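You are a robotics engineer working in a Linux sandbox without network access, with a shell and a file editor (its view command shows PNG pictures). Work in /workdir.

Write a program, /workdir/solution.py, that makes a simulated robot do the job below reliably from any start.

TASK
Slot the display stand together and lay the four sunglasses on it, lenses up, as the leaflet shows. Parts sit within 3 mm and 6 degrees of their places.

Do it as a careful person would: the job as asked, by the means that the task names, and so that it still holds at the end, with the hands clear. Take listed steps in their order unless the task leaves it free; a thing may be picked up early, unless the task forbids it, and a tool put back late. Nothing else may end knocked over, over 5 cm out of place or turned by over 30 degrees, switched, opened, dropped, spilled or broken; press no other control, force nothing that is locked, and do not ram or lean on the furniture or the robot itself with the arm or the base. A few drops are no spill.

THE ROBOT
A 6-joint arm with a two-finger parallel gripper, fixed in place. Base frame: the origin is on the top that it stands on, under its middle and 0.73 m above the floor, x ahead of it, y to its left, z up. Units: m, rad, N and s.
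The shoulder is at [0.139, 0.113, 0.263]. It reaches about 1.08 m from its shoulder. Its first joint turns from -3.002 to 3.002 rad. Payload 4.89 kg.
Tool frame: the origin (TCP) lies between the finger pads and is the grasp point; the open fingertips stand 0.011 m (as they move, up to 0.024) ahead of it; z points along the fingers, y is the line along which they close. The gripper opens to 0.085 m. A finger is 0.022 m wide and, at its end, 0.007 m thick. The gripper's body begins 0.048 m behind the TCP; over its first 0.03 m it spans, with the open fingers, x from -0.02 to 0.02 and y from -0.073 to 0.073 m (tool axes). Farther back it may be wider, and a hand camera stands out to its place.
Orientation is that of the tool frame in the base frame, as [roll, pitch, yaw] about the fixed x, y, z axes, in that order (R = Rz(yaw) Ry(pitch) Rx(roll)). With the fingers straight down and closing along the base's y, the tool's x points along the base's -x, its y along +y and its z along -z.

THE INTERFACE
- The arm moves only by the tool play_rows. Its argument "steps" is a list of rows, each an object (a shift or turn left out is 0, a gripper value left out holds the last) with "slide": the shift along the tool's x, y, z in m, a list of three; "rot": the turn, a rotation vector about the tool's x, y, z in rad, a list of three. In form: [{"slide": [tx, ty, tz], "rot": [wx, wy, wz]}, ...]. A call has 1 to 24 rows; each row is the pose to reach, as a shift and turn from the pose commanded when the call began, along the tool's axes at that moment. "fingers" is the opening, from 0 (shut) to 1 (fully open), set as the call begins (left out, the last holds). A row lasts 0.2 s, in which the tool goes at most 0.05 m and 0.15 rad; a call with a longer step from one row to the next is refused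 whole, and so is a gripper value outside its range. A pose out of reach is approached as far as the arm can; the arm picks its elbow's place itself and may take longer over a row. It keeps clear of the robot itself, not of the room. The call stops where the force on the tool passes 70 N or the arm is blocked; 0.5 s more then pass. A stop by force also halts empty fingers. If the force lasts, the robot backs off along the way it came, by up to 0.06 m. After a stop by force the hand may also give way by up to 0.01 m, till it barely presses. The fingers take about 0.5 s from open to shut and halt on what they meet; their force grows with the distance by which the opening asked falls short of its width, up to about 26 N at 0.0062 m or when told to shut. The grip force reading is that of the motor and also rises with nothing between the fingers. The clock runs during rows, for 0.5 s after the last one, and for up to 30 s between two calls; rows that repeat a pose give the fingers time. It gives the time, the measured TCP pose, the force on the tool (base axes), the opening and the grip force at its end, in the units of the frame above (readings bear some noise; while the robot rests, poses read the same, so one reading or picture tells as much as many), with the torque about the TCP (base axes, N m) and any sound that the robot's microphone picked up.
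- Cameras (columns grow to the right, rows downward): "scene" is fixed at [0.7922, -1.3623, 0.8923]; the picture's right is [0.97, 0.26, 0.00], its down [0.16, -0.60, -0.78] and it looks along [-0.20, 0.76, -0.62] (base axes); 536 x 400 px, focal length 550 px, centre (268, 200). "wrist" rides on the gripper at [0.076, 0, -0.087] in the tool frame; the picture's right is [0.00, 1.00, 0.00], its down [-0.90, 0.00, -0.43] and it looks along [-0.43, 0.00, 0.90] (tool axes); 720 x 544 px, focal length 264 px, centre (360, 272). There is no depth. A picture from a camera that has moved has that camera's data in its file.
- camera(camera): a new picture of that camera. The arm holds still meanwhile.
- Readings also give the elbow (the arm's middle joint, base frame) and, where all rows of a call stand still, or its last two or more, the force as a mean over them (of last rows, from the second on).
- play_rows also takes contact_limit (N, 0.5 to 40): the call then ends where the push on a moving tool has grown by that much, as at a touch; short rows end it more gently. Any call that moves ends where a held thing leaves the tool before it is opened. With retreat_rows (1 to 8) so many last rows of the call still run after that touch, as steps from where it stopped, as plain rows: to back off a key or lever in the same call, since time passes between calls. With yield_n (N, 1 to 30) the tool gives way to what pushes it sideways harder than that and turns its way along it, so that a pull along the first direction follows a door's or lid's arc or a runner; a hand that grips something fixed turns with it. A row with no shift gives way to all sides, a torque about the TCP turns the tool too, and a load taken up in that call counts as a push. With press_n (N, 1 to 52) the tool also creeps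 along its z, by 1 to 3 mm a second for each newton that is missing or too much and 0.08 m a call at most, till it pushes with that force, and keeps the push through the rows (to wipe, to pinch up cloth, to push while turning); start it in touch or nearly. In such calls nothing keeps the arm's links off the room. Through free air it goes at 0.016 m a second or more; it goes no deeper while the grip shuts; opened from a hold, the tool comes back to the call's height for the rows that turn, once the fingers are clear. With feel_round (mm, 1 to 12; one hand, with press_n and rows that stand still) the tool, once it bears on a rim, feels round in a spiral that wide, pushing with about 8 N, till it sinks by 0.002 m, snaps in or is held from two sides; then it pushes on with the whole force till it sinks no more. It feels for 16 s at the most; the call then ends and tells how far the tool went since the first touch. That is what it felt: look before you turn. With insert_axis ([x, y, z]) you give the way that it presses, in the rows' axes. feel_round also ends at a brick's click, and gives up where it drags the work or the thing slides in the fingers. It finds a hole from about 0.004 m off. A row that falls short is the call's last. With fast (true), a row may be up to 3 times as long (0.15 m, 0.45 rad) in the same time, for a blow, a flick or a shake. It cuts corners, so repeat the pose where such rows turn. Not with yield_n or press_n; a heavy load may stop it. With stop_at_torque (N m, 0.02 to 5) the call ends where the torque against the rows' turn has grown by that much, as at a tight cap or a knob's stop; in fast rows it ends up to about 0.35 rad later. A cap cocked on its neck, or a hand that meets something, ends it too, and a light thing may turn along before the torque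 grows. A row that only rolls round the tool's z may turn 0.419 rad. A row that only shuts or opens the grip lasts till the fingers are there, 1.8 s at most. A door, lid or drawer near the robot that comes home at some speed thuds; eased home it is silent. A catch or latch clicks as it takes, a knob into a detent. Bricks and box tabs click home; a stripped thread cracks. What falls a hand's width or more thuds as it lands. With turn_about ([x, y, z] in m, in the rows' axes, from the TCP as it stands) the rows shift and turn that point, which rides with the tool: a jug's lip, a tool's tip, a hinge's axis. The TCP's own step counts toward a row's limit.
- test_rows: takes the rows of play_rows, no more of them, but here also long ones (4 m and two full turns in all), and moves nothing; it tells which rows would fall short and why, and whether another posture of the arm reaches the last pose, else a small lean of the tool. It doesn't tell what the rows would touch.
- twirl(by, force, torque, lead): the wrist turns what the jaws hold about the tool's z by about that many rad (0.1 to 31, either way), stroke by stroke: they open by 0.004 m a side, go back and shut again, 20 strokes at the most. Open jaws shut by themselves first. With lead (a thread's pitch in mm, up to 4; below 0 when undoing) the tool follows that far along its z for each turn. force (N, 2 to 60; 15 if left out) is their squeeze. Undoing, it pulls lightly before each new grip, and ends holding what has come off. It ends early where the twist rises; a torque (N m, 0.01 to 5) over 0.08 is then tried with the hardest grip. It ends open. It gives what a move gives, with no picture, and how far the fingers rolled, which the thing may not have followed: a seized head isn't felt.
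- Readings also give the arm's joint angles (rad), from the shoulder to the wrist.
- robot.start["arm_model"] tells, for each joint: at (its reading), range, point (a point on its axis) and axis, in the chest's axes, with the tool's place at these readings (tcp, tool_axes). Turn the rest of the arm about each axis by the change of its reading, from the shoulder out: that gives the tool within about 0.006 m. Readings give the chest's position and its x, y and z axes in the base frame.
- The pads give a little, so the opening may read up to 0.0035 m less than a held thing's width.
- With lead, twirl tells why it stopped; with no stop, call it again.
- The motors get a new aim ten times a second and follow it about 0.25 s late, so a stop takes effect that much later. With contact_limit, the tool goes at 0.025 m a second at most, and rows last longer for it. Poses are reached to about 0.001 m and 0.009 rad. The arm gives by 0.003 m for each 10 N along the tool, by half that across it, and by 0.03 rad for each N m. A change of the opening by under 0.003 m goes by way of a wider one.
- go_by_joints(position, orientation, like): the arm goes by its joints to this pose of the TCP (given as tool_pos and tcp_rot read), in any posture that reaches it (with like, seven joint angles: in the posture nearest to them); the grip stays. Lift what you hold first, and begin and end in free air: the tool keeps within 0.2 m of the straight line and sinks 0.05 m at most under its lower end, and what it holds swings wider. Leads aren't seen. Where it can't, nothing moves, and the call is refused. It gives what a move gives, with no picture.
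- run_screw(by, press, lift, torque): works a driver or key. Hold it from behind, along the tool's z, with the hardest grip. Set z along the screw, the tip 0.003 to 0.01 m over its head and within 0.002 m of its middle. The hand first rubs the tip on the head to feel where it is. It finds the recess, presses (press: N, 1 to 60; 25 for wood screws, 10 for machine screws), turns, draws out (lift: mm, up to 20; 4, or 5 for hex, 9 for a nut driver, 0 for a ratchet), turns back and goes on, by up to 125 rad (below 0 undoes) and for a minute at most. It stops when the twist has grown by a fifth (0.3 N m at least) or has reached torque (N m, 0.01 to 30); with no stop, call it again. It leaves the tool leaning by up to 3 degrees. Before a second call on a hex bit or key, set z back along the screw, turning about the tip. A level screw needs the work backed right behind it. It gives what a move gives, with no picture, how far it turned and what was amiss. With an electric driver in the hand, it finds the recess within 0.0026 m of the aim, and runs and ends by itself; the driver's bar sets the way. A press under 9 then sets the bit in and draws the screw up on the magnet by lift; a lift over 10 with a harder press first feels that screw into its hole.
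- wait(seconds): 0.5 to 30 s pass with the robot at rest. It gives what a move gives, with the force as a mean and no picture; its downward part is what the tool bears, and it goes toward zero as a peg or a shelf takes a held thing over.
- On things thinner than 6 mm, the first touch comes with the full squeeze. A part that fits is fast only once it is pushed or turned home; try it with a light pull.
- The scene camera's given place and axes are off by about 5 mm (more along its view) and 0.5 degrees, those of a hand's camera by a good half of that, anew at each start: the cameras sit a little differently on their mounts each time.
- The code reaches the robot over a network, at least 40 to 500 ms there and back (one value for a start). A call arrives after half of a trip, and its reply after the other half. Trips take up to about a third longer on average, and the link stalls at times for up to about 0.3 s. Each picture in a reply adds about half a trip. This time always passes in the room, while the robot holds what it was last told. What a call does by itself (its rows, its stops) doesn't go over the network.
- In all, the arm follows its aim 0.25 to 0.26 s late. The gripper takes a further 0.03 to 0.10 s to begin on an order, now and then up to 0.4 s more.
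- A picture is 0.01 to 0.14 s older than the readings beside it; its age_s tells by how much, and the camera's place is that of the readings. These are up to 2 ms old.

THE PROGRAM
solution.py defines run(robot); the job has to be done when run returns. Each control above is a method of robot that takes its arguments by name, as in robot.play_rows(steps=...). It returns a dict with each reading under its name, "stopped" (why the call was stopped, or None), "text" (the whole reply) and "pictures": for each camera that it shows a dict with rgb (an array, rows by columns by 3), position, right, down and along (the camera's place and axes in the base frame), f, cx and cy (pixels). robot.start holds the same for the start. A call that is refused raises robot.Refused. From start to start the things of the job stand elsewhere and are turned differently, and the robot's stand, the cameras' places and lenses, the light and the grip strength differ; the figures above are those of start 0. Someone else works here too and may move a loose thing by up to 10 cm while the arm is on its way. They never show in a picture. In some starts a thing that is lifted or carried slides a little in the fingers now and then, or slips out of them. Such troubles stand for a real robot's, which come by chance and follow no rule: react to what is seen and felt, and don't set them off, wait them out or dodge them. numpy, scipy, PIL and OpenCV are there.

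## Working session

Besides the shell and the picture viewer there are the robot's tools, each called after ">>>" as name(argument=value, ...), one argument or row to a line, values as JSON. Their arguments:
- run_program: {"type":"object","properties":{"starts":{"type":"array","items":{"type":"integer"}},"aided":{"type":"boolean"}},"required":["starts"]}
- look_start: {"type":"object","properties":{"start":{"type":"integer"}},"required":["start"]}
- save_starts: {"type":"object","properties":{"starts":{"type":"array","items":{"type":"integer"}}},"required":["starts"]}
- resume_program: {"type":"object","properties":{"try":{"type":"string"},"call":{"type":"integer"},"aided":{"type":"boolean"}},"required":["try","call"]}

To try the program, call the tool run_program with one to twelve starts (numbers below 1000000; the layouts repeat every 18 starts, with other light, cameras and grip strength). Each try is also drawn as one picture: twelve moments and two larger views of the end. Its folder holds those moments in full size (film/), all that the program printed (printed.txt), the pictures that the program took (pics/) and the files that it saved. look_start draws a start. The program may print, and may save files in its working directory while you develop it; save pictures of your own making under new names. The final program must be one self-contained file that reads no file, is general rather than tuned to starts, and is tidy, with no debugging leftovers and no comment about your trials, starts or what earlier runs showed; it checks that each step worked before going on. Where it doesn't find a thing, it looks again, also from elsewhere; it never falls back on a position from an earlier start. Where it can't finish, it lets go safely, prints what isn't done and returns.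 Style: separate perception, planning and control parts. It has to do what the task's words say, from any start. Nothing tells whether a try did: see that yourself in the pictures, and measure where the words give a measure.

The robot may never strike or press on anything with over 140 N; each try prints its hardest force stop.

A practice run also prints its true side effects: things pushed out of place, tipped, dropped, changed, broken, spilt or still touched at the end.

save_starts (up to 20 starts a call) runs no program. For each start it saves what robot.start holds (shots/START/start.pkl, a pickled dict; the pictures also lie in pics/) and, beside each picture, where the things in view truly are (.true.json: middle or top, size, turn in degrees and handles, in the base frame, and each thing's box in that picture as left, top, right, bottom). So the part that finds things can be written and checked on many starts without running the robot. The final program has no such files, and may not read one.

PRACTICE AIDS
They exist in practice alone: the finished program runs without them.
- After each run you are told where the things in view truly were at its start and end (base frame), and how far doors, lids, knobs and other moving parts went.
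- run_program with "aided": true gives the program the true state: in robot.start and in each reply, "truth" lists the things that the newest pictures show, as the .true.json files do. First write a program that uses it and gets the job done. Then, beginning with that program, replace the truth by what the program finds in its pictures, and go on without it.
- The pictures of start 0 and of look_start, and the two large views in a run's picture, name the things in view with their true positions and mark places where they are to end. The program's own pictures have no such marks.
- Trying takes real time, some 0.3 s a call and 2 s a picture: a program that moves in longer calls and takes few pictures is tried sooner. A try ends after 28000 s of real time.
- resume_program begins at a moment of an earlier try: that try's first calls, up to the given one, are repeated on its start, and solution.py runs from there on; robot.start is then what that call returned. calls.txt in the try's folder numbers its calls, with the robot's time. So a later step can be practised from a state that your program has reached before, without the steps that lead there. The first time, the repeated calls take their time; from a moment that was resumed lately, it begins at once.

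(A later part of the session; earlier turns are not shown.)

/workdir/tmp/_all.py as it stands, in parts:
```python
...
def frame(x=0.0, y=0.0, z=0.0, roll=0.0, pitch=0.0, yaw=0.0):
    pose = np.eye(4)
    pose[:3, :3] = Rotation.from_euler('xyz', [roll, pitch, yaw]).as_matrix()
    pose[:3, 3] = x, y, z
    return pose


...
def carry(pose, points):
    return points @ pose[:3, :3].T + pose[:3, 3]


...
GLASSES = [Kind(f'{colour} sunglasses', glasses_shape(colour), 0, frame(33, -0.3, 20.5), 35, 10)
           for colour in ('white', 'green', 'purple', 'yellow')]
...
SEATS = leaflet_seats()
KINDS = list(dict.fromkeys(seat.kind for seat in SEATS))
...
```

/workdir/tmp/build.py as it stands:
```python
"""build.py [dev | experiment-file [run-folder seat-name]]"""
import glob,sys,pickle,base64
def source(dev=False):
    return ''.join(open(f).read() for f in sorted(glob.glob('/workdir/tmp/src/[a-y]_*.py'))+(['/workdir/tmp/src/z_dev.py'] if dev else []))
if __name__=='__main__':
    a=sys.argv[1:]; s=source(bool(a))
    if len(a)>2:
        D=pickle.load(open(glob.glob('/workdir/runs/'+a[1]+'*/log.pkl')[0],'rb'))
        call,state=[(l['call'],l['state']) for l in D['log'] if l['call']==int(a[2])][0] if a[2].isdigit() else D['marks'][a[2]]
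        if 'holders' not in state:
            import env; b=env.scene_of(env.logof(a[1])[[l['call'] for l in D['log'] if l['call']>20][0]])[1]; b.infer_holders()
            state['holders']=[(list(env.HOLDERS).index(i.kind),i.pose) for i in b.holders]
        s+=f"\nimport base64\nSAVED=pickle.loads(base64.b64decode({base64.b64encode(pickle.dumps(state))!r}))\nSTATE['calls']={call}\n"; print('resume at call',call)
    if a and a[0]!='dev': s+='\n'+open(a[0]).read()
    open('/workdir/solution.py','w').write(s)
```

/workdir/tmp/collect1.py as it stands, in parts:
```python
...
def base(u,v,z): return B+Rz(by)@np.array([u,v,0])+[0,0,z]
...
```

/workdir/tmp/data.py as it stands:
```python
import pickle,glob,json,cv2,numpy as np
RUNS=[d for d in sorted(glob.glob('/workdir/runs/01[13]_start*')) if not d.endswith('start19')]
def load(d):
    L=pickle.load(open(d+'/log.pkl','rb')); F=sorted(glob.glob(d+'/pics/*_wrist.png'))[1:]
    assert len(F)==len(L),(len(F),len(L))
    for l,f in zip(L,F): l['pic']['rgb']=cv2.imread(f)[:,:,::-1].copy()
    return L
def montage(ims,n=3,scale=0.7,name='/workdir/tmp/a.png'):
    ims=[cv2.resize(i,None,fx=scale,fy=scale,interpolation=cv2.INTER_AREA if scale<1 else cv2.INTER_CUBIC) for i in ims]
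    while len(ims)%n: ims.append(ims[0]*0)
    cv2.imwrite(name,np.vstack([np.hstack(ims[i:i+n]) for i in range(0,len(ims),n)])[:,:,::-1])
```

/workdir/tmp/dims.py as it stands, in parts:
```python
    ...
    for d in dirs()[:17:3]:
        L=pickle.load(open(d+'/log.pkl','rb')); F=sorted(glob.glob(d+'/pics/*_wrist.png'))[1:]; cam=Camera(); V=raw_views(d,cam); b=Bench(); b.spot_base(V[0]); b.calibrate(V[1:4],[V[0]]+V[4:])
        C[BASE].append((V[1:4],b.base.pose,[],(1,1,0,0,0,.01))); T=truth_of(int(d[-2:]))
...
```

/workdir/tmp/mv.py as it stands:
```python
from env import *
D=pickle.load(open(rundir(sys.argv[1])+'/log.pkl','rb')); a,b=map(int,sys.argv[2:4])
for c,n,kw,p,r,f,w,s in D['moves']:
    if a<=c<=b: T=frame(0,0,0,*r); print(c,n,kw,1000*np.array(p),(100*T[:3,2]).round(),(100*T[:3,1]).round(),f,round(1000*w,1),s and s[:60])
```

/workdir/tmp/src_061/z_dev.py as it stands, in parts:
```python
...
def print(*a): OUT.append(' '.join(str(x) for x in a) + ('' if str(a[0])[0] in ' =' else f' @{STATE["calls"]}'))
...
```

>>> run_program(
  starts=[132,133,134,135],
  aided=true,
)

```text
start 132: the program ran to its end; ended at 357 s after 113 calls; force stops 0; side effects: none; picture: runs/064_start132/film.png
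truly, at the start (base frame, m): stand base middle [0.3, -0.427, 0.009], turned 95.0 degrees; stepped cheek middle [0.301, -0.137, 0.057], turned 100.0 degrees; forked post middle [0.47, -0.099, 0.075], turned 100.0 degrees; stepped cheek middle [0.294, -0.101, 0.057], turned 100.0 degrees; forked post middle [0.46, -0.043, 0.075], turned 100.0 degrees; mirror sign middle [0.306, -0.061, 0.054], turned -170.0 degrees; front rail middle [0.421, -0.758, 0.018], turned 180.0 degrees; shelf board middle [0.429, -0.653, 0.015], turned -177.0 degrees; white sunglasses middle [0.439, -0.225, 0.013], turned 173.0 degrees; front rail middle [0.249, -0.758, 0.018], turned 180.0 degrees; shelf board middle [0.243, -0.662, 0.015], turned -177.0 degrees; green sunglasses middle [0.246, -0.283, 0.013], turned -173.0 degrees; front rail middle [0.421, -0.722, 0.018], turned 180.0 degrees; shelf board middle [0.425, -0.573, 0.015], turned -177.0 degrees; purple sunglasses middle [0.42, -0.287, 0.013], turned -178.0 degrees; front rail middle [0.249, -0.722, 0.018], turned 180.0 degrees
truly, at the end (base frame, m): stand base middle [0.3, -0.427, 0.009], turned 95.0 degrees; stepped cheek middle [0.301, -0.137, 0.057], turned 100.0 degrees; forked post middle [0.47, -0.099, 0.075], turned 100.0 degrees; stepped cheek middle [0.294, -0.101, 0.057], turned 100.0 degrees; forked post middle [0.46, -0.043, 0.075], turned 100.0 degrees; mirror sign middle [0.306, -0.061, 0.054], turned -170.0 degrees; front rail middle [0.421, -0.758, 0.018], turned 180.0 degrees; shelf board middle [0.429, -0.653, 0.015], turned -177.0 degrees; white sunglasses middle [0.439, -0.225, 0.013], turned 173.0 degrees; front rail middle [0.249, -0.758, 0.018], turned 180.0 degrees; shelf board middle [0.243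, -0.662, 0.015], turned -177.0 degrees; green sunglasses middle [0.246, -0.284, 0.013], turned -174.0 degrees; front rail middle [0.421, -0.722, 0.018], turned 180.0 degrees; shelf board middle [0.425, -0.573, 0.015], turned -177.0 degrees; purple sunglasses middle [0.42, -0.287, 0.013], turned -178.0 degrees; front rail middle [0.249, -0.722, 0.018], turned 180.0 degrees
edge yellow sunglasses:True/22, green sunglasses:True/21 @113
end calls 113 clock 356.8 cpu 67 @113

start 133: the program ran to its end; ended at 331 s after 115 calls; force stops 0; side effects: none; picture: runs/064_start133/film.png
truly, at the start (base frame, m): stand base middle [0.45, -0.432, 0.009], turned 93.0 degrees; stepped cheek middle [0.353, -0.134, 0.057], turned 95.0 degrees; forked post middle [0.525, -0.112, 0.075], turned 95.0 degrees; stepped cheek middle [0.35, -0.098, 0.057], turned 95.0 degrees; forked post middle [0.52, -0.056, 0.075], turned 95.0 degrees; mirror sign middle [0.365, -0.059, 0.054], turned -175.0 degrees; front rail middle [0.51, -0.756, 0.018], turned -177.0 degrees; shelf board middle [0.527, -0.654, 0.015], turned 179.0 degrees; white sunglasses middle [0.522, -0.201, 0.013], turned -178.0 degrees; front rail middle [0.338, -0.764, 0.018], turned -177.0 degrees; shelf board middle [0.341, -0.652, 0.015], turned 179.0 degrees; green sunglasses middle [0.314, -0.282, 0.013], turned 179.0 degrees; front rail middle [0.508, -0.72, 0.018], turned -177.0 degrees; shelf board middle [0.528, -0.574, 0.015], turned 179.0 degrees; purple sunglasses middle [0.526, -0.287, 0.013], turned 176.0 degrees; front rail middle [0.337, -0.728, 0.018], turned -177.0 degrees
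truly, at the end (base frame, m): stand base middle [0.45, -0.432, 0.009], turned 93.0 degrees; stepped cheek middle [0.353, -0.134, 0.057], turned 95.0 degrees; forked post middle [0.525, -0.112, 0.075], turned 95.0 degrees; stepped cheek middle [0.35, -0.098, 0.057], turned 95.0 degrees; forked post middle [0.52, -0.056, 0.075], turned 95.0 degrees; mirror sign middle [0.365, -0.059, 0.054], turned -175.0 degrees; front rail middle [0.51, -0.756, 0.018], turned -177.0 degrees; shelf board middle [0.527, -0.654, 0.015], turned 179.0 degrees; white sunglasses middle [0.521, -0.2, 0.013], turned 180.0 degrees; front rail middle [0.338, -0.764, 0.018], turned -177.0 degrees; shelf board middle [0.341, -0.652, 0.015], turned 179.0 degrees; green sunglasses middle [0.311, -0.282, 0.013], turned 177.0 degrees; front rail middle [0.508, -0.72, 0.018], turned -177.0 degrees; shelf board middle [0.528, -0.574, 0.015], turned 179.0 degrees; purple sunglasses middle [0.526, -0.287, 0.013], turned 176.0 degrees; front rail middle [0.337, -0.728, 0.018], turned -177.0 degrees
edge white sunglasses:True/21, green sunglasses:True/24 @115
end calls 115 clock 331.2 cpu 60 @115

start 134: the program ran to its end; ended at 213 s after 80 calls; force stops 0; side effects: none; picture: runs/064_start134/film.png
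truly, at the start (base frame, m): stand base middle [0.44, -0.44, 0.009], turned 90.0 degrees; stepped cheek middle [0.421, -0.157, 0.057], turned 90.0 degrees; forked post middle [0.594, -0.149, 0.075], turned 90.0 degrees; stepped cheek middle [0.421, -0.121, 0.057], turned 90.0 degrees; forked post middle [0.594, -0.093, 0.075], turned 90.0 degrees; mirror sign middle [0.439, -0.084, 0.054], turned -180.0 degrees; front rail middle [0.51, -0.76, 0.018], turned 179.0 degrees; shelf board middle [0.542, -0.658, 0.015], turned 179.0 degrees; white sunglasses middle [0.539, -0.22, 0.013], turned -168.0 degrees; front rail middle [0.338, -0.757, 0.018], turned 179.0 degrees; shelf board middle [0.356, -0.654, 0.015], turned 179.0 degrees; green sunglasses middle [0.353, -0.285, 0.013], turned 172.0 degrees; front rail middle [0.51, -0.724, 0.018], turned 179.0 degrees; shelf board middle [0.543, -0.578, 0.015], turned 179.0 degrees; purple sunglasses middle [0.545, -0.289, 0.013], turned 177.0 degrees; front rail middle [0.338, -0.721, 0.018], turned 179.0 degrees
truly, at the end (base frame, m): stand base middle [0.44, -0.44, 0.009], turned 90.0 degrees; stepped cheek middle [0.421, -0.157, 0.057], turned 90.0 degrees; forked post middle [0.594, -0.149, 0.075], turned 90.0 degrees; stepped cheek middle [0.421, -0.121, 0.057], turned 90.0 degrees; forked post middle [0.594, -0.093, 0.075], turned 90.0 degrees; mirror sign middle [0.439, -0.084, 0.054], turned -180.0 degrees; front rail middle [0.51, -0.76, 0.018], turned 179.0 degrees; shelf board middle [0.542, -0.658, 0.015], turned 179.0 degrees; white sunglasses middle [0.521, 0.092, 0.013], turned 17.0 degrees; front rail middle [0.338, -0.757, 0.018], turned 179.0 degrees; shelf board middle [0.356, -0.654, 0.015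], turned 179.0 degrees; green sunglasses middle [0.353, -0.285, 0.013], turned 172.0 degrees; front rail middle [0.51, -0.724, 0.018], turned 179.0 degrees; shelf board middle [0.543, -0.578, 0.015], turned 179.0 degrees; purple sunglasses middle [0.546, -0.289, 0.013], turned 176.0 degrees; front rail middle [0.338, -0.721, 0.018], turned 179.0 degrees
SETBACK the arm was held up @80
end calls 80 clock 212.5 cpu 43 @80

start 135: the program ran to its end; ended at 291 s after 108 calls; force stops 0; side effects: none; picture: runs/064_start135/film.png
truly, at the start (base frame, m): stand base middle [0.409, -0.434, 0.009], turned 87.0 degrees; stepped cheek middle [0.326, -0.117, 0.057], turned 89.0 degrees; forked post middle [0.499, -0.111, 0.075], turned 89.0 degrees; stepped cheek middle [0.327, -0.081, 0.057], turned 89.0 degrees; forked post middle [0.5, -0.055, 0.075], turned 89.0 degrees; mirror sign middle [0.345, -0.044, 0.054], turned 179.0 degrees; front rail middle [0.471, -0.758, 0.018], turned 180.0 degrees; shelf board middle [0.495, -0.667, 0.015], turned 180.0 degrees; white sunglasses middle [0.501, -0.19, 0.013], turned 172.0 degrees; front rail middle [0.299, -0.758, 0.018], turned 180.0 degrees; shelf board middle [0.309, -0.666, 0.015], turned 180.0 degrees; green sunglasses middle [0.268, -0.284, 0.013], turned -169.0 degrees; front rail middle [0.471, -0.722, 0.018], turned 180.0 degrees; shelf board middle [0.495, -0.587, 0.015], turned 180.0 degrees; purple sunglasses middle [0.484, -0.288, 0.013], turned 177.0 degrees; front rail middle [0.299, -0.722, 0.018], turned 180.0 degrees
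truly, at the end (base frame, m): stand base middle [0.409, -0.434, 0.009], turned 87.0 degrees; stepped cheek middle [0.326, -0.117, 0.057], turned 89.0 degrees; forked post middle [0.499, -0.111, 0.075], turned 89.0 degrees; stepped cheek middle [0.327, -0.081, 0.057], turned 89.0 degrees; forked post middle [0.5, -0.055, 0.075], turned 89.0 degrees; mirror sign middle [0.345, -0.044, 0.054], turned 179.0 degrees; front rail middle [0.471, -0.758, 0.018], turned 180.0 degrees; shelf board middle [0.495, -0.667, 0.015], turned 180.0 degrees; white sunglasses middle [0.501, -0.19, 0.013], turned 172.0 degrees; front rail middle [0.299, -0.758, 0.018], turned 180.0 degrees; shelf board middle [0.309, -0.666, 0.015], turned 180.0 degrees; green sunglasses middle [0.268, -0.284, 0.013], turned -171.0 degrees; front rail middle [0.471, -0.722, 0.018], turned 180.0 degrees; shelf board middle [0.495, -0.587, 0.015], turned 180.0 degrees; purple sunglasses middle [0.484, -0.288, 0.013], turned 177.0 degrees; front rail middle [0.299, -0.722, 0.018], turned 180.0 degrees
edge green sunglasses:True/20, yellow sunglasses:True/20 @108
end calls 108 clock 291.1 cpu 60 @108
```

```bash
cd /workdir/runs; for s in 132 133 134 135; do echo; grep "DROP\|examine\|grasp\|laid\|!" 064_start$s/trace.txt | cut -c1-330; done; cd ../tmp; python3 mv.py 064_start134 72 80
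```

```text
    grasp True 35 [33. -0. 38.] [   0.    0. -100.] cost 0.0 room 7.2 at [ 278.7 -219.5    9.9] tilt 0.0
  DROP 31 [440.1 121.4  49.8] 30.35749868456719 1
  examine 52 True [429.7 125.   10. ] [-69.   72.4  -0. ] [ -0.   0. 100.]
    grasp True 35 [33. -0. 38.] [   0.    0. -100.] cost 0.0 room 20.0 at [429.7 125.   10. ] tilt 0.0
    grasp True 35 [33. -0. 38.] [   0.    0. -100.] cost 0.0 room 11.8 at [ 246.5 -286.3    9.8] tilt 0.0
  DROP 78 [386.6  94.6  44.5] 25.86000475627662 2
    grasp True 35 [33. -0. 38.] [   0.    0. -100.] cost 0.0 room 20.0 at [385.2  77.   10.1] tilt 0.0

    grasp True 35 [33. -0. 38.] [   0.    0. -100.] cost 0.0 room 15.1 at [ 521.6 -203.5    9.9] tilt 0.0
  DROP 32 [492.2  90.6  36.6] 19.328762679241834 1
    grasp True 35 [33. -0. 38.] [   0.    0. -100.] cost 0.0 room 20.0 at [489.4  91.6  10. ] tilt 0.0
    grasp True 35 [33. -0. 38.] [   0.    0. -100.] cost 0.0 room 14.8 at [ 312.8 -284.6   10.1] tilt 0.0
  DROP 78 [523.5  38.7  48.8] 29.48249468421062 0
  examine 99 True [520.   43.8  10. ] [-33.9  94.1  -0. ] [ -0.   0. 100.]
    grasp True 35 [33. -0. 38.] [   0.    0. -100.] cost 0.0 room 89.7 at [520.   43.8  10. ] tilt 0.0

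    grasp True 35 [33. -0. 38.] [   0.    0. -100.] cost 0.0 room 23.4 at [ 544.9 -291.4   10.1] tilt 0.0
  DROP 31 [518.7  50.8  39.7] 21.806074903135855 1
    grasp True 35 [33. -0. 38.] [   0.    0. -100.] cost 0.0 room 20.0 at [521.4  55.8   9.9] tilt 0.0
    grasp True 35 [29. -0. 38.] [ 24.   0. -97.] cost 0.0 room 3.6 at [ 539.8 -222.7   10. ] tilt 0.24
  DROP 74 [523.6  95.1  43.1] 24.98913627685795 0
    ! 80 ["out of reach, approached as far as the arm can: row 3 (row 3: the arm would meet the robot's body; short by 0.005 m and 0.0 rad)"]

    grasp True 35 [33. -0. 38.] [   0.    0. -100.] cost 0.0 room 26.4 at [ 268.  -286.7   10. ] tilt 0.0
  DROP 31 [438.9  75.1  42.2] 23.964254091110952 2
    grasp True 35 [33. -0. 38.] [   0.    0. -100.] cost 0.0 room 20.0 at [431.4  76.9  10.1] tilt 0.0
    grasp True 35 [33. -0. 38.] [   0.    0. -100.] cost 0.0 room 2.2 at [ 299.5 -189.     9.9] tilt 0.01
  DROP 76 [420.2 148.2  43.7] 25.196341789020103 8
  examine 95 True [424.9 154.   10. ] [54.6 83.8 -0. ] [  0.   0. 100.]
    grasp True 35 [33. -0. 38.] [   0.    0. -100.] cost 0.0 room 20.0 at [424.9 154.   10. ] tilt 0.0
72 2 {'fingers': 0.0} [ 567.9 -214.6   38.3] [ 24.   5. -97.] [-20.  98.  -0.] [-1.2, 0.3, 1.0] 34.8 None
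73 5 {} [ 568.2 -214.9   67.9] [ 23.   5. -97.] [-20.  98.   0.] [0.3, 0.1, 0.2] 34.8 None
75 9 {} [ 566.6 -214.2  257.2] [ 23.   5. -97.] [-20.  98.   0.] [-0.1, -0.1, 0.1] 34.8 None
76 24 {} [509.3   7.9 256.2] [-23. -69. -68.] [-71. -36.  61.] [-0.5, -0.1, 0.9] 34.5 None
77 12 {} [480.9 114.4 255.9] [ 21. -93. -30.] [ 14. -27.  95.] [-0.4, 0.6, -0.4] 34.5 None
78 13 {'contact_limit': 5} [480.9 113.7  54.1] [ 21. -93. -30.] [ 14. -27.  95.] [-0.8, -0.1, -0.5] 34.5 None
79 2 {'fingers': 0.5882352941176471} [480.9 113.7  54.1] [ 21. -93. -30.] [ 14. -27.  95.] [0.4, -0.4, -0.7] 50.2 None
80 6 {} [479.7 118.6  54.6] [ 21. -93. -30.] [ 14. -27.  95.] [0.5, 0.1, 0.1] 50.2 None
```

```bash
cd /workdir/tmp; python3 build.py; awk 'length>120' /workdir/solution.py; python3 -m pyflakes /workdir/solution.py 2>/dev/null; python3 -c "
import ast;ast.parse(open('/workdir/solution.py').read())"; grep -n "open(\|pickle\|truth" /workdir/solution.py; wc /workdir/solution.py; rm -rf src_065; cp -r src src_065; cp /workdir/solution.py clean_065.py
```

```text
1519:def shifts_into_the_open(bench, item, layovers):
1529:    def in_the_open(shift, pose, grips):
1545:                and carry(inv(bench.layby), middle)[0] < -20 and any(in_the_open(shift, *way) for way in outcomes)):
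1567:    for room, shift in itertools.product((4, 0.8), shifts_into_the_open(bench, item, layovers)):
  2246  13490 112059 /workdir/solution.py
```

>>> run_program(
  starts=[136,137,138,139,140,141,142,143],
)

```text
start 136: the program ran to its end; ended at 1147 s after 555 calls; force stops 0; side effects: none; picture: runs/065_start136/film.png
truly, at the start (base frame, m): stand base middle [0.363, -0.394, 0.009], turned 91.0 degrees; stepped cheek middle [0.374, -0.066, 0.057], turned 85.0 degrees; forked post middle [0.547, -0.074, 0.075], turned 85.0 degrees; stepped cheek middle [0.378, -0.03, 0.057], turned 85.0 degrees; forked post middle [0.553, -0.018, 0.075], turned 85.0 degrees; mirror sign middle [0.399, 0.006, 0.054], turned 175.0 degrees; front rail middle [0.482, -0.706, 0.018], turned -180.0 degrees; shelf board middle [0.478, -0.611, 0.015], turned 180.0 degrees; white sunglasses middle [0.469, -0.15, 0.013], turned -179.0 degrees; front rail middle [0.31, -0.707, 0.018], turned -180.0 degrees; shelf board middle [0.292, -0.611, 0.015], turned 180.0 degrees; green sunglasses middle [0.3, -0.245, 0.013], turned -176.0 degrees; front rail middle [0.482, -0.67, 0.018], turned -180.0 degrees; shelf board middle [0.478, -0.531, 0.015], turned 180.0 degrees; purple sunglasses middle [0.502, -0.219, 0.013], turned -172.0 degrees; front rail middle [0.31, -0.671, 0.018], turned -180.0 degrees
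truly, at the end (base frame, m): stand base middle [0.363, -0.394, 0.009], turned 91.0 degrees; stepped cheek middle [0.371, -0.344, 0.057], turned 91.0 degrees; forked post middle [0.229, -0.326, 0.076], turned 91.0 degrees; stepped cheek middle [0.375, -0.444, 0.057], turned 91.0 degrees; forked post middle [0.232, -0.47, 0.076], turned 91.0 degrees; mirror sign middle [0.23, -0.398, 0.172], turned 91.0 degrees; front rail middle [0.305, -0.396, 0.104], turned 92.0 degrees; shelf board middle [0.276, -0.397, 0.107], turned 92.0 degrees; white sunglasses middle [0.464, -0.392, 0.057], turned 91.0 degrees; front rail middle [0.368, -0.395, 0.082], turned 92.0 degrees; shelf board middle [0.339, -0.395, 0.085], turned 92.0 degrees; green sunglasses middle [0.402, -0.394, 0.079], turned 92.0 degrees; front rail middle [0.494, -0.391, 0.038], turned 92.0 degrees; shelf board middle [0.465, -0.392, 0.041], turned 92.0 degrees; purple sunglasses middle [0.34, -0.396, 0.101], turned 91.0 degrees; front rail middle [0.431, -0.393, 0.06], turned 92.0 degrees
rail of step 2: the rail slipped out of the fingers
The stand is complete.

start 137: the program ran to its end; ended at 1026 s after 524 calls; force stops 0; side effects: none; picture: runs/065_start137/film.png
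truly, at the start (base frame, m): stand base middle [0.347, -0.384, 0.009], turned 92.0 degrees; stepped cheek middle [0.329, -0.071, 0.057], turned 87.0 degrees; forked post middle [0.502, -0.074, 0.075], turned 87.0 degrees; stepped cheek middle [0.331, -0.035, 0.057], turned 87.0 degrees; forked post middle [0.505, -0.018, 0.075], turned 87.0 degrees; mirror sign middle [0.351, 0.001, 0.054], turned 177.0 degrees; front rail middle [0.394, -0.707, 0.018], turned -178.0 degrees; shelf board middle [0.428, -0.602, 0.015], turned -179.0 degrees; white sunglasses middle [0.435, -0.168, 0.013], turned 179.0 degrees; front rail middle [0.223, -0.714, 0.018], turned -178.0 degrees; shelf board middle [0.242, -0.606, 0.015], turned -179.0 degrees; green sunglasses middle [0.221, -0.25, 0.013], turned 179.0 degrees; front rail middle [0.393, -0.671, 0.018], turned -178.0 degrees; shelf board middle [0.427, -0.522, 0.015], turned -179.0 degrees; purple sunglasses middle [0.415, -0.237, 0.013], turned -176.0 degrees; front rail middle [0.221, -0.678, 0.018], turned -178.0 degrees
truly, at the end (base frame, m): stand base middle [0.347, -0.384, 0.009], turned 92.0 degrees; stepped cheek middle [0.355, -0.334, 0.057], turned 92.0 degrees; forked post middle [0.211, -0.317, 0.076], turned 92.0 degrees; stepped cheek middle [0.359, -0.434, 0.057], turned 92.0 degrees; forked post middle [0.217, -0.461, 0.076], turned 92.0 degrees; mirror sign middle [0.214, -0.389, 0.172], turned 92.0 degrees; front rail middle [0.414, -0.382, 0.06], turned 92.0 degrees; shelf board middle [0.259, -0.387, 0.107], turned 92.0 degrees; white sunglasses middle [0.447, -0.381, 0.057], turned 91.0 degrees; front rail middle [0.288, -0.386, 0.104], turned 92.0 degrees; shelf board middle [0.322, -0.385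, 0.085], turned 92.0 degrees; green sunglasses middle [0.384, -0.382, 0.079], turned 92.0 degrees; front rail middle [0.477, -0.379, 0.038], turned 92.0 degrees; shelf board middle [0.448, -0.38, 0.041], turned 92.0 degrees; purple sunglasses middle [0.321, -0.385, 0.101], turned 91.0 degrees; front rail middle [0.352, -0.384, 0.082], turned 92.0 degrees
The stand is complete.

start 138: the program ran to its end; ended at 1091 s after 474 calls; force stops 0; side effects: none; picture: runs/065_start138/film.png
truly, at the start (base frame, m): stand base middle [0.398, -0.443, 0.009], turned 88.0 degrees; stepped cheek middle [0.363, -0.123, 0.057], turned 94.0 degrees; forked post middle [0.535, -0.104, 0.075], turned 94.0 degrees; stepped cheek middle [0.36, -0.087, 0.057], turned 94.0 degrees; forked post middle [0.531, -0.048, 0.075], turned 94.0 degrees; mirror sign middle [0.376, -0.048, 0.054], turned -176.0 degrees; front rail middle [0.493, -0.763, 0.018], turned -180.0 degrees; shelf board middle [0.528, -0.661, 0.015], turned 180.0 degrees; white sunglasses middle [0.508, -0.212, 0.013], turned -179.0 degrees; front rail middle [0.321, -0.764, 0.018], turned -180.0 degrees; shelf board middle [0.342, -0.661, 0.015], turned 180.0 degrees; green sunglasses middle [0.333, -0.277, 0.013], turned -180.0 degrees; front rail middle [0.493, -0.727, 0.018], turned -180.0 degrees; shelf board middle [0.528, -0.581, 0.015], turned 180.0 degrees; purple sunglasses middle [0.506, -0.283, 0.013], turned -170.0 degrees; front rail middle [0.321, -0.728, 0.018], turned -180.0 degrees
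truly, at the end (base frame, m): stand base middle [0.397, -0.443, 0.009], turned 88.0 degrees; stepped cheek middle [0.409, -0.393, 0.057], turned 88.0 degrees; forked post middle [0.266, -0.367, 0.076], turned 89.0 degrees; stepped cheek middle [0.407, -0.493, 0.057], turned 88.0 degrees; forked post middle [0.262, -0.511, 0.076], turned 89.0 degrees; mirror sign middle [0.264, -0.439, 0.172], turned 88.0 degrees; front rail middle [0.339, -0.442, 0.104], turned 89.0 degrees; shelf board middle [0.31, -0.441, 0.107], turned 89.0 degrees; white sunglasses middle [0.499, -0.446, 0.057], turned 88.0 degrees; front rail middle [0.402, -0.443, 0.082], turned 89.0 degrees; shelf board middle [0.373, -0.442, 0.085], turned 89.0 degrees; green sunglasses middle [0.437, -0.444, 0.079], turned 88.0 degrees; front rail middle [0.528, -0.447, 0.038], turned 89.0 degrees; shelf board middle [0.499, -0.446, 0.041], turned 89.0 degrees; purple sunglasses middle [0.374, -0.443, 0.101], turned 89.0 degrees; front rail middle [0.465, -0.445, 0.06], turned 89.0 degrees
The stand is complete.

start 139: the program ran to its end; ended at 1056 s after 498 calls; force stops 0; side effects: none; picture: runs/065_start139/film.png
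truly, at the start (base frame, m): stand base middle [0.414, -0.426, 0.009], turned 86.0 degrees; stepped cheek middle [0.303, -0.149, 0.057], turned 92.0 degrees; forked post middle [0.476, -0.134, 0.075], turned 92.0 degrees; stepped cheek middle [0.302, -0.113, 0.057], turned 92.0 degrees; forked post middle [0.474, -0.078, 0.075], turned 92.0 degrees; mirror sign middle [0.318, -0.075, 0.054], turned -178.0 degrees; front rail middle [0.511, -0.759, 0.018], turned -178.0 degrees; shelf board middle [0.54, -0.651, 0.015], turned -179.0 degrees; white sunglasses middle [0.552, -0.221, 0.013], turned 180.0 degrees; front rail middle [0.339, -0.764, 0.018], turned -178.0 degrees; shelf board middle [0.354, -0.654, 0.015], turned -179.0 degrees; green sunglasses middle [0.358, -0.284, 0.013], turned 175.0 degrees; front rail middle [0.51, -0.723, 0.018], turned -178.0 degrees; shelf board middle [0.538, -0.571, 0.015], turned -179.0 degrees; purple sunglasses middle [0.541, -0.287, 0.013], turned 179.0 degrees; front rail middle [0.338, -0.728, 0.018], turned -178.0 degrees
truly, at the end (base frame, m): stand base middle [0.413, -0.426, 0.009], turned 86.0 degrees; stepped cheek middle [0.427, -0.377, 0.057], turned 86.0 degrees; forked post middle [0.286, -0.345, 0.076], turned 86.0 degrees; stepped cheek middle [0.42, -0.477, 0.057], turned 86.0 degrees; forked post middle [0.276, -0.488, 0.076], turned 86.0 degrees; mirror sign middle [0.281, -0.416, 0.172], turned 86.0 degrees; front rail middle [0.481, -0.431, 0.06], turned 86.0 degrees; shelf board middle [0.326, -0.42, 0.107], turned 86.0 degrees; white sunglasses middle [0.515, -0.434, 0.057], turned 85.0 degrees; front rail middle [0.355, -0.422, 0.104], turned 86.0 degrees; shelf board middle [0.389, -0.424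, 0.085], turned 86.0 degrees; green sunglasses middle [0.451, -0.429, 0.079], turned 85.0 degrees; front rail middle [0.544, -0.436, 0.038], turned 87.0 degrees; shelf board middle [0.515, -0.434, 0.041], turned 87.0 degrees; purple sunglasses middle [0.389, -0.424, 0.101], turned 85.0 degrees; front rail middle [0.418, -0.427, 0.082], turned 86.0 degrees
The stand is complete.

start 140: the program ran to its end; ended at 1146 s after 497 calls; force stops 0; side effects: none; picture: runs/065_start140/film.png
truly, at the start (base frame, m): stand base middle [0.399, -0.421, 0.009], turned 91.0 degrees; stepped cheek middle [0.347, -0.127, 0.057], turned 91.0 degrees; forked post middle [0.52, -0.116, 0.075], turned 91.0 degrees; stepped cheek middle [0.347, -0.091, 0.057], turned 91.0 degrees; forked post middle [0.519, -0.061, 0.075], turned 91.0 degrees; mirror sign middle [0.364, -0.054, 0.054], turned -179.0 degrees; front rail middle [0.532, -0.761, 0.018], turned 179.0 degrees; shelf board middle [0.547, -0.643, 0.015], turned -176.0 degrees; white sunglasses middle [0.511, -0.203, 0.013], turned -169.0 degrees; front rail middle [0.36, -0.758, 0.018], turned 179.0 degrees; shelf board middle [0.361, -0.656, 0.015], turned -176.0 degrees; green sunglasses middle [0.346, -0.29, 0.013], turned -179.0 degrees; front rail middle [0.532, -0.725, 0.018], turned 179.0 degrees; shelf board middle [0.541, -0.564, 0.015], turned -176.0 degrees; purple sunglasses middle [0.503, -0.294, 0.013], turned 180.0 degrees; front rail middle [0.36, -0.722, 0.018], turned 179.0 degrees
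truly, at the end (base frame, m): stand base middle [0.399, -0.421, 0.009], turned 91.0 degrees; stepped cheek middle [0.408, -0.371, 0.057], turned 91.0 degrees; forked post middle [0.264, -0.352, 0.076], turned 91.0 degrees; stepped cheek middle [0.41, -0.471, 0.057], turned 91.0 degrees; forked post middle [0.267, -0.496, 0.076], turned 91.0 degrees; mirror sign middle [0.266, -0.423, 0.172], turned 91.0 degrees; front rail middle [0.341, -0.422, 0.104], turned 91.0 degrees; shelf board middle [0.312, -0.423, 0.107], turned 91.0 degrees; white sunglasses middle [0.5, -0.418, 0.057], turned 93.0 degrees; front rail middle [0.404, -0.421, 0.082], turned 91.0 degrees; shelf board middle [0.375, -0.422, 0.085], turned 92.0 degrees; green sunglasses middle [0.437, -0.421, 0.079], turned 91.0 degrees; front rail middle [0.53, -0.418, 0.038], turned 92.0 degrees; shelf board middle [0.501, -0.419, 0.041], turned 91.0 degrees; purple sunglasses middle [0.375, -0.422, 0.101], turned 91.0 degrees; front rail middle [0.467, -0.419, 0.06], turned 91.0 degrees
white sunglasses: the white sunglasses is not where it was
The stand is complete.

start 141: the program ran to its end; ended at 997 s after 485 calls; force stops 0; side effects: none; picture: runs/065_start141/film.png
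truly, at the start (base frame, m): stand base middle [0.426, -0.436, 0.009], turned 89.0 degrees; stepped cheek middle [0.305, -0.118, 0.057], turned 98.0 degrees; forked post middle [0.475, -0.086, 0.075], turned 98.0 degrees; stepped cheek middle [0.3, -0.083, 0.057], turned 98.0 degrees; forked post middle [0.467, -0.031, 0.075], turned 98.0 degrees; mirror sign middle [0.312, -0.043, 0.054], turned -172.0 degrees; front rail middle [0.486, -0.754, 0.018], turned -178.0 degrees; shelf board middle [0.478, -0.661, 0.015], turned 180.0 degrees; white sunglasses middle [0.487, -0.218, 0.013], turned -165.0 degrees; front rail middle [0.314, -0.761, 0.018], turned -178.0 degrees; shelf board middle [0.292, -0.661, 0.015], turned 180.0 degrees; green sunglasses middle [0.312, -0.279, 0.013], turned -174.0 degrees; front rail middle [0.484, -0.718, 0.018], turned -178.0 degrees; shelf board middle [0.478, -0.581, 0.015], turned 180.0 degrees; purple sunglasses middle [0.469, -0.306, 0.013], turned -179.0 degrees; front rail middle [0.312, -0.725, 0.018], turned -178.0 degrees
truly, at the end (base frame, m): stand base middle [0.426, -0.436, 0.009], turned 88.0 degrees; stepped cheek middle [0.436, -0.387, 0.057], turned 88.0 degrees; forked post middle [0.295, -0.361, 0.076], turned 88.0 degrees; stepped cheek middle [0.434, -0.487, 0.057], turned 88.0 degrees; mirror sign middle [0.293, -0.432, 0.172], turned 88.0 degrees; front rail middle [0.493, -0.438, 0.06], turned 88.0 degrees; shelf board middle [0.463, -0.437, 0.063], turned -92.0 degrees; white sunglasses middle [0.526, -0.439, 0.057], turned 87.0 degrees; front rail middle [0.367, -0.435, 0.104], turned 88.0 degrees; shelf board middle [0.338, -0.434, 0.107], turned 89.0 degrees; green sunglasses middle [0.463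, -0.438, 0.079], turned 88.0 degrees; front rail middle [0.556, -0.44, 0.038], turned 88.0 degrees; shelf board middle [0.526, -0.439, 0.041], turned 88.0 degrees; purple sunglasses middle [0.4, -0.437, 0.101], turned 88.0 degrees; front rail middle [0.43, -0.436, 0.082], turned 88.0 degrees; shelf board middle [0.4, -0.436, 0.085], turned -92.0 degrees
The stand is complete.

start 142: the program ran to its end; ended at 1273 s after 567 calls; force stops 0; side effects: none; picture: runs/065_start142/film.png
truly, at the start (base frame, m): stand base middle [0.434, -0.446, 0.009], turned 91.0 degrees; stepped cheek middle [0.316, -0.132, 0.057], turned 90.0 degrees; forked post middle [0.489, -0.124, 0.075], turned 90.0 degrees; stepped cheek middle [0.316, -0.096, 0.057], turned 90.0 degrees; forked post middle [0.489, -0.068, 0.075], turned 90.0 degrees; mirror sign middle [0.334, -0.059, 0.054], turned -180.0 degrees; front rail middle [0.501, -0.767, 0.018], turned 178.0 degrees; shelf board middle [0.528, -0.661, 0.015], turned 180.0 degrees; white sunglasses middle [0.518, -0.184, 0.013], turned 179.0 degrees; front rail middle [0.329, -0.76, 0.018], turned 178.0 degrees; shelf board middle [0.342, -0.661, 0.015], turned 180.0 degrees; green sunglasses middle [0.282, -0.3, 0.013], turned 161.0 degrees; front rail middle [0.503, -0.731, 0.018], turned 178.0 degrees; shelf board middle [0.528, -0.581, 0.015], turned 180.0 degrees; purple sunglasses middle [0.485, -0.304, 0.013], turned 177.0 degrees; front rail middle [0.331, -0.724, 0.018], turned 178.0 degrees
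truly, at the end (base frame, m): stand base middle [0.434, -0.446, 0.009], turned 91.0 degrees; stepped cheek middle [0.444, -0.396, 0.057], turned 91.0 degrees; forked post middle [0.3, -0.376, 0.076], turned 91.0 degrees; stepped cheek middle [0.445, -0.496, 0.057], turned 91.0 degrees; forked post middle [0.302, -0.52, 0.076], turned 91.0 degrees; mirror sign middle [0.301, -0.448, 0.172], turned 91.0 degrees; front rail middle [0.502, -0.445, 0.06], turned 91.0 degrees; shelf board middle [0.347, -0.447, 0.107], turned 91.0 degrees; white sunglasses middle [0.537, -0.445, 0.057], turned 90.0 degrees; front rail middle [0.376, -0.447, 0.104], turned 91.0 degrees; shelf board middle [0.41, -0.446, 0.085], turned 91.0 degrees; green sunglasses middle [0.474, -0.444, 0.079], turned 91.0 degrees; front rail middle [0.565, -0.444, 0.038], turned 91.0 degrees; shelf board middle [0.536, -0.445, 0.041], turned 91.0 degrees; purple sunglasses middle [0.411, -0.446, 0.101], turned 90.0 degrees; front rail middle [0.439, -0.446, 0.082], turned 91.0 degrees
rail of step 1: the rail slipped out of the fingers
green sunglasses: the green sunglasses has been moved
purple sunglasses: the purple sunglasses slipped out of the fingers
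The stand is complete.

start 143: the program ran to its end; ended at 1037 s after 482 calls; force stops 0; side effects: none; picture: runs/065_start143/film.png
truly, at the start (base frame, m): stand base middle [0.469, -0.431, 0.009], turned 84.0 degrees; stepped cheek middle [0.343, -0.132, 0.057], turned 95.0 degrees; forked post middle [0.514, -0.108, 0.075], turned 95.0 degrees; stepped cheek middle [0.339, -0.096, 0.057], turned 95.0 degrees; forked post middle [0.509, -0.053, 0.075], turned 95.0 degrees; mirror sign middle [0.354, -0.057, 0.054], turned -175.0 degrees; front rail middle [0.545, -0.765, 0.018], turned 180.0 degrees; shelf board middle [0.549, -0.672, 0.015], turned -179.0 degrees; white sunglasses middle [0.554, -0.212, 0.013], turned -169.0 degrees; front rail middle [0.373, -0.765, 0.018], turned 180.0 degrees; shelf board middle [0.363, -0.674, 0.015], turned -179.0 degrees; green sunglasses middle [0.356, -0.293, 0.013], turned -180.0 degrees; front rail middle [0.545, -0.729, 0.018], turned 180.0 degrees; shelf board middle [0.548, -0.592, 0.015], turned -179.0 degrees; purple sunglasses middle [0.562, -0.292, 0.013], turned -179.0 degrees; front rail middle [0.373, -0.729, 0.018], turned 180.0 degrees
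truly, at the end (base frame, m): stand base middle [0.469, -0.431, 0.009], turned 84.0 degrees; stepped cheek middle [0.483, -0.382, 0.057], turned 84.0 degrees; forked post middle [0.344, -0.346, 0.076], turned 84.0 degrees; stepped cheek middle [0.474, -0.482, 0.057], turned 84.0 degrees; forked post middle [0.33, -0.489, 0.076], turned 84.0 degrees; mirror sign middle [0.337, -0.418, 0.172], turned 84.0 degrees; front rail middle [0.536, -0.438, 0.06], turned 84.0 degrees; shelf board middle [0.382, -0.422, 0.107], turned 84.0 degrees; white sunglasses middle [0.57, -0.442, 0.057], turned 83.0 degrees; front rail middle [0.41, -0.425, 0.104], turned 84.0 degrees; shelf board middle [0.444, -0.428, 0.085], turned 84.0 degrees; green sunglasses middle [0.508, -0.436, 0.079], turned 84.0 degrees; front rail middle [0.598, -0.444, 0.038], turned 84.0 degrees; shelf board middle [0.57, -0.441, 0.041], turned 84.0 degrees; purple sunglasses middle [0.444, -0.43, 0.101], turned 84.0 degrees; front rail middle [0.473, -0.432, 0.082], turned 84.0 degrees
The stand is complete.
```

```bash
cd /workdir; cmp solution.py tmp/clean_065.py && echo same; ls runs | tail -10; ls runs/065_start136 runs/065_start136/film; cat runs/065_start136/printed.txt; ls runs/065_start136/pics | tail -4
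```

```text
same
064_start134
064_start135
065_start136
065_start137
065_start138
065_start139
065_start140
065_start141
065_start142
065_start143
runs/065_start136:
calls.txt
film
film.png
pics
printed.txt
solution.py

runs/065_start136/film:
00_0s.png
01_66s.png
02_95s.png
03_137s.png
04_197s.png
05_284s.png
06_353s.png
07_492s.png
08_677s.png
09_880s.png
10_978s.png
11_1147s.png
rail of step 2: the rail slipped out of the fingers
The stand is complete.
604_wrist.json
604_wrist.png
607_wrist.json
607_wrist.png
```

View /workdir/runs/065_start142/film.png

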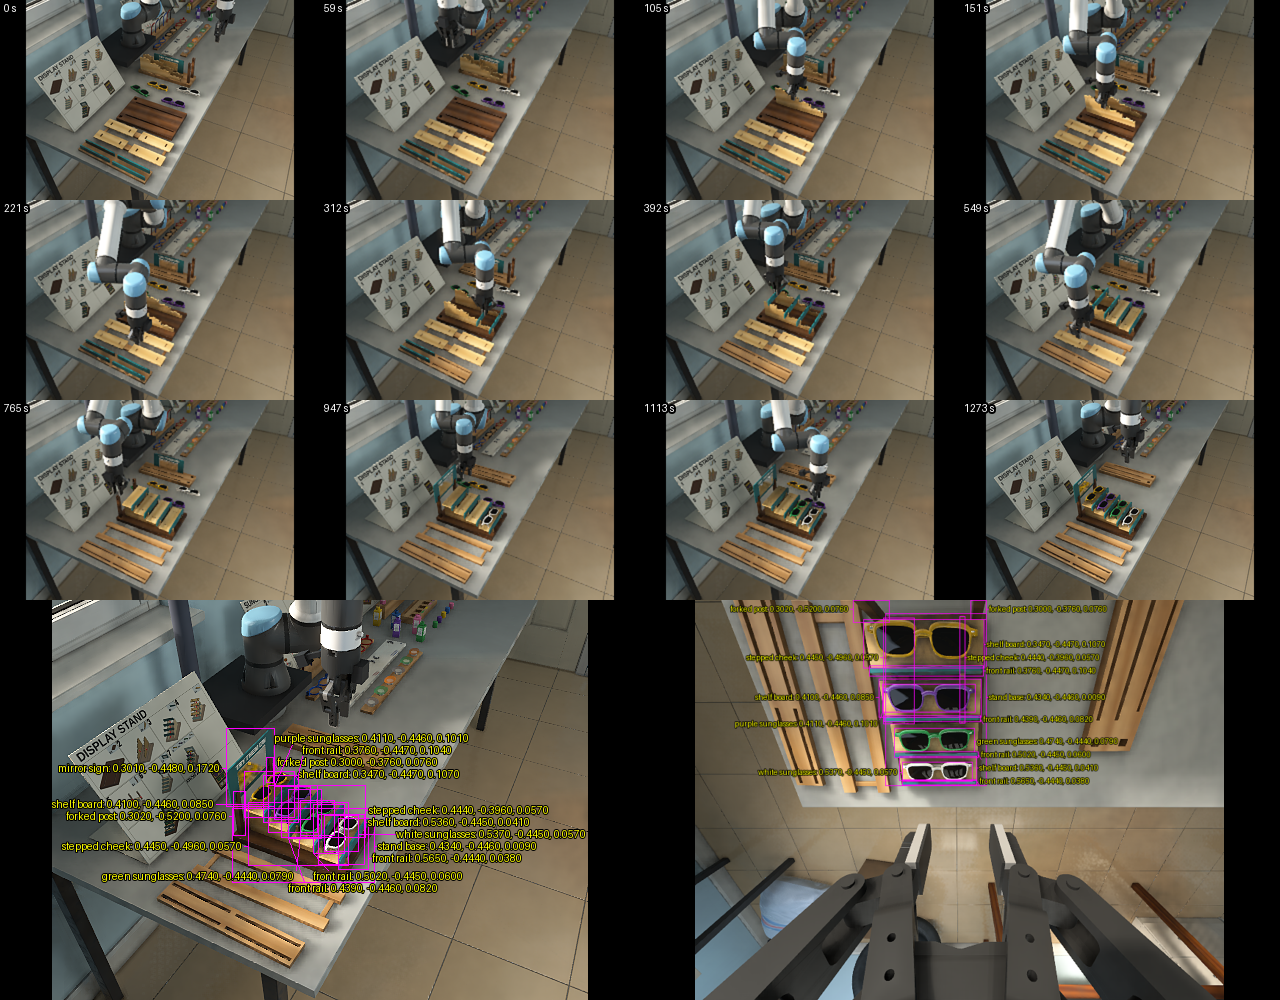

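```bash
cd /workdir/tmp; cat > ends.py <<'EOF'
"""errors of the true end poses (mm, as reported) from the seats"""
from env import *
CODE={'c':'cheek','p':'post','s':'sign','r':'rail','b':'board','w':'white sunglasses','g':'green sunglasses','u':'purple sunglasses'}
for line in open(sys.argv[1]):
    start,rest=line.split(':'); parts=[p.split() for p in rest.split(';')]
    x,y,a=map(float,parts[0]); base=frame(x,y,yaw=np.radians(a-90)); worst=[]
    for k,x,y,z,t in parts[1:]:
        p=np.array([float(x),float(y),float(z)]); kind=KINDS[CODE[k]]
        e=min((np.linalg.norm(p-carry(base@s.place,np.array([0,0,13.0*(kind in GLASSES)]))),s.name) for s in SEATS if s.kind is kind)
        worst.append((round(e[0],1),e[1],abs((float(t)-a+90)%180-90)))
    print(start,len({w[1] for w in worst}),'seats; worst',max(worst)[:2],'angle',max(w[2] for w in worst))
EOF
cat > e065.txt <<'EOF'
136:363 -394 91;c 371 -344 57 91;p 229 -326 76 91;c 375 -444 57 91;p 232 -470 76 91;s 230 -398 172 91;r 305 -396 104 92;b 276 -397 107 92;w 464 -392 57 91;r 368 -395 82 92;b 339 -395 85 92;g 402 -394 79 92;r 494 -391 38 92;b 465 -392 41 92;u 340 -396 101 91;r 431 -393 60 92
137:347 -384 92;c 355 -334 57 92;p 211 -317 76 92;c 359 -434 57 92;p 217 -461 76 92;s 214 -389 172 92;r 414 -382 60 92;b 259 -387 107 92;w 447 -381 57 91;r 288 -386 104 92;b 322 -385 85 92;g 384 -382 79 92;r 477 -379 38 92;b 448 -380 41 92;u 321 -385 101 91;r 352 -384 82 92
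138:397 -443 88;c 409 -393 57 88;p 266 -367 76 89;c 407 -493 57 88;p 262 -511 76 89;s 264 -439 172 88;r 339 -442 104 89;b 310 -441 107 89;w 499 -446 57 88;r 402 -443 82 89;b 373 -442 85 89;g 437 -444 79 88;r 528 -447 38 89;b 499 -446 41 89;u 374 -443 101 89;r 465 -445 60 89
139:413 -426 86;c 427 -377 57 86;p 286 -345 76 86;c 420 -477 57 86;p 276 -488 76 86;s 281 -416 172 86;r 481 -431 60 86;b 326 -420 107 86;w 515 -434 57 85;r 355 -422 104 86;b 389 -424 85 86;g 451 -429 79 85;r 544 -436 38 87;b 515 -434 41 87;u 389 -424 101 85;r 418 -427 82 86
140:399 -421 91;c 408 -371 57 91;p 264 -352 76 91;c 410 -471 57 91;p 267 -496 76 91;s 266 -423 172 91;r 341 -422 104 91;b 312 -423 107 91;w 500 -418 57 93;r 404 -421 82 91;b 375 -422 85 92;g 437 -421 79 91;r 530 -418 38 92;b 501 -419 41 91;u 375 -422 101 91;r 467 -419 60 91
141:426 -436 88;c 436 -387 57 88;p 295 -361 76 88;c 434 -487 57 88;s 293 -432 172 88;r 493 -438 60 88;b 463 -437 63 -92;w 526 -439 57 87;r 367 -435 104 88;b 338 -434 107 89;g 463 -438 79 88;r 556 -440 38 88;b 526 -439 41 88;u 400 -437 101 88;r 430 -436 82 88;b 400 -436 85 -92
142:434 -446 91;c 444 -396 57 91;p 300 -376 76 91;c 445 -496 57 91;p 302 -520 76 91;s 301 -448 172 91;r 502 -445 60 91;b 347 -447 107 91;w 537 -445 57 90;r 376 -447 104 91;b 410 -446 85 91;g 474 -444 79 91;r 565 -444 38 91;b 536 -445 41 91;u 411 -446 101 90;r 439 -446 82 91
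143:469 -431 84;c 483 -382 57 84;p 344 -346 76 84;c 474 -482 57 84;p 330 -489 76 84;s 337 -418 172 84;r 536 -438 60 84;b 382 -422 107 84;w 570 -442 57 83;r 410 -425 104 84;b 444 -428 85 84;g 508 -436 79 84;r 598 -444 38 84;b 570 -441 41 84;u 444 -430 101 84;r 473 -432 82 84
EOF
python3 ends.py e065.txt
cat > last.py <<'EOF'
import sys,glob,cv2,numpy as np
T=[]
for d in sorted(glob.glob(f'/workdir/runs/{sys.argv[1]}*')):
    F=sorted(glob.glob(d+'/pics/*_wrist.png'),key=lambda f:int(f.split('/')[-1].split('_')[0]))
    w=cv2.resize(cv2.imread(F[-1])[:400,60:660],(390,260),interpolation=cv2.INTER_AREA)
    s=cv2.imread(sorted(glob.glob(d+'/film/*.png'))[-1]); h,k=s.shape[:2]
    s=cv2.resize(s[int(.15*h):int(.75*h),int(.15*k):int(.65*k)],(290,260),interpolation=cv2.INTER_CUBIC)
    t=np.hstack([w,s]); cv2.putText(t,d.split('start')[-1],(5,22),0,0.8,(0,0,255),2); T.append(t)
if len(T)%2: T.append(T[0]*0)
cv2.imwrite('/workdir/tmp/a.png',np.vstack([np.hstack(T[i:i+2]) for i in range(0,len(T),2)]))
EOF
python3 last.py 065
```

```text
136 15 seats; worst (np.float64(2.2), 'purple sunglasses') angle 1.0
137 15 seats; worst (np.float64(1.5), 'green sunglasses') angle 1.0
138 15 seats; worst (np.float64(1.8), 'second cheek') angle 1.0
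139 15 seats; worst (np.float64(1.3), 'white sunglasses') angle 1.0
140 15 seats; worst (np.float64(1.3), 'white sunglasses') angle 2.0
141 15 seats; worst (np.float64(2.3), 'purple sunglasses') angle 1.0
142 15 seats; worst (np.float64(2.1), 'green sunglasses') angle 1.0
143 15 seats; worst (np.float64(1.7), 'purple sunglasses') angle 1.0
```

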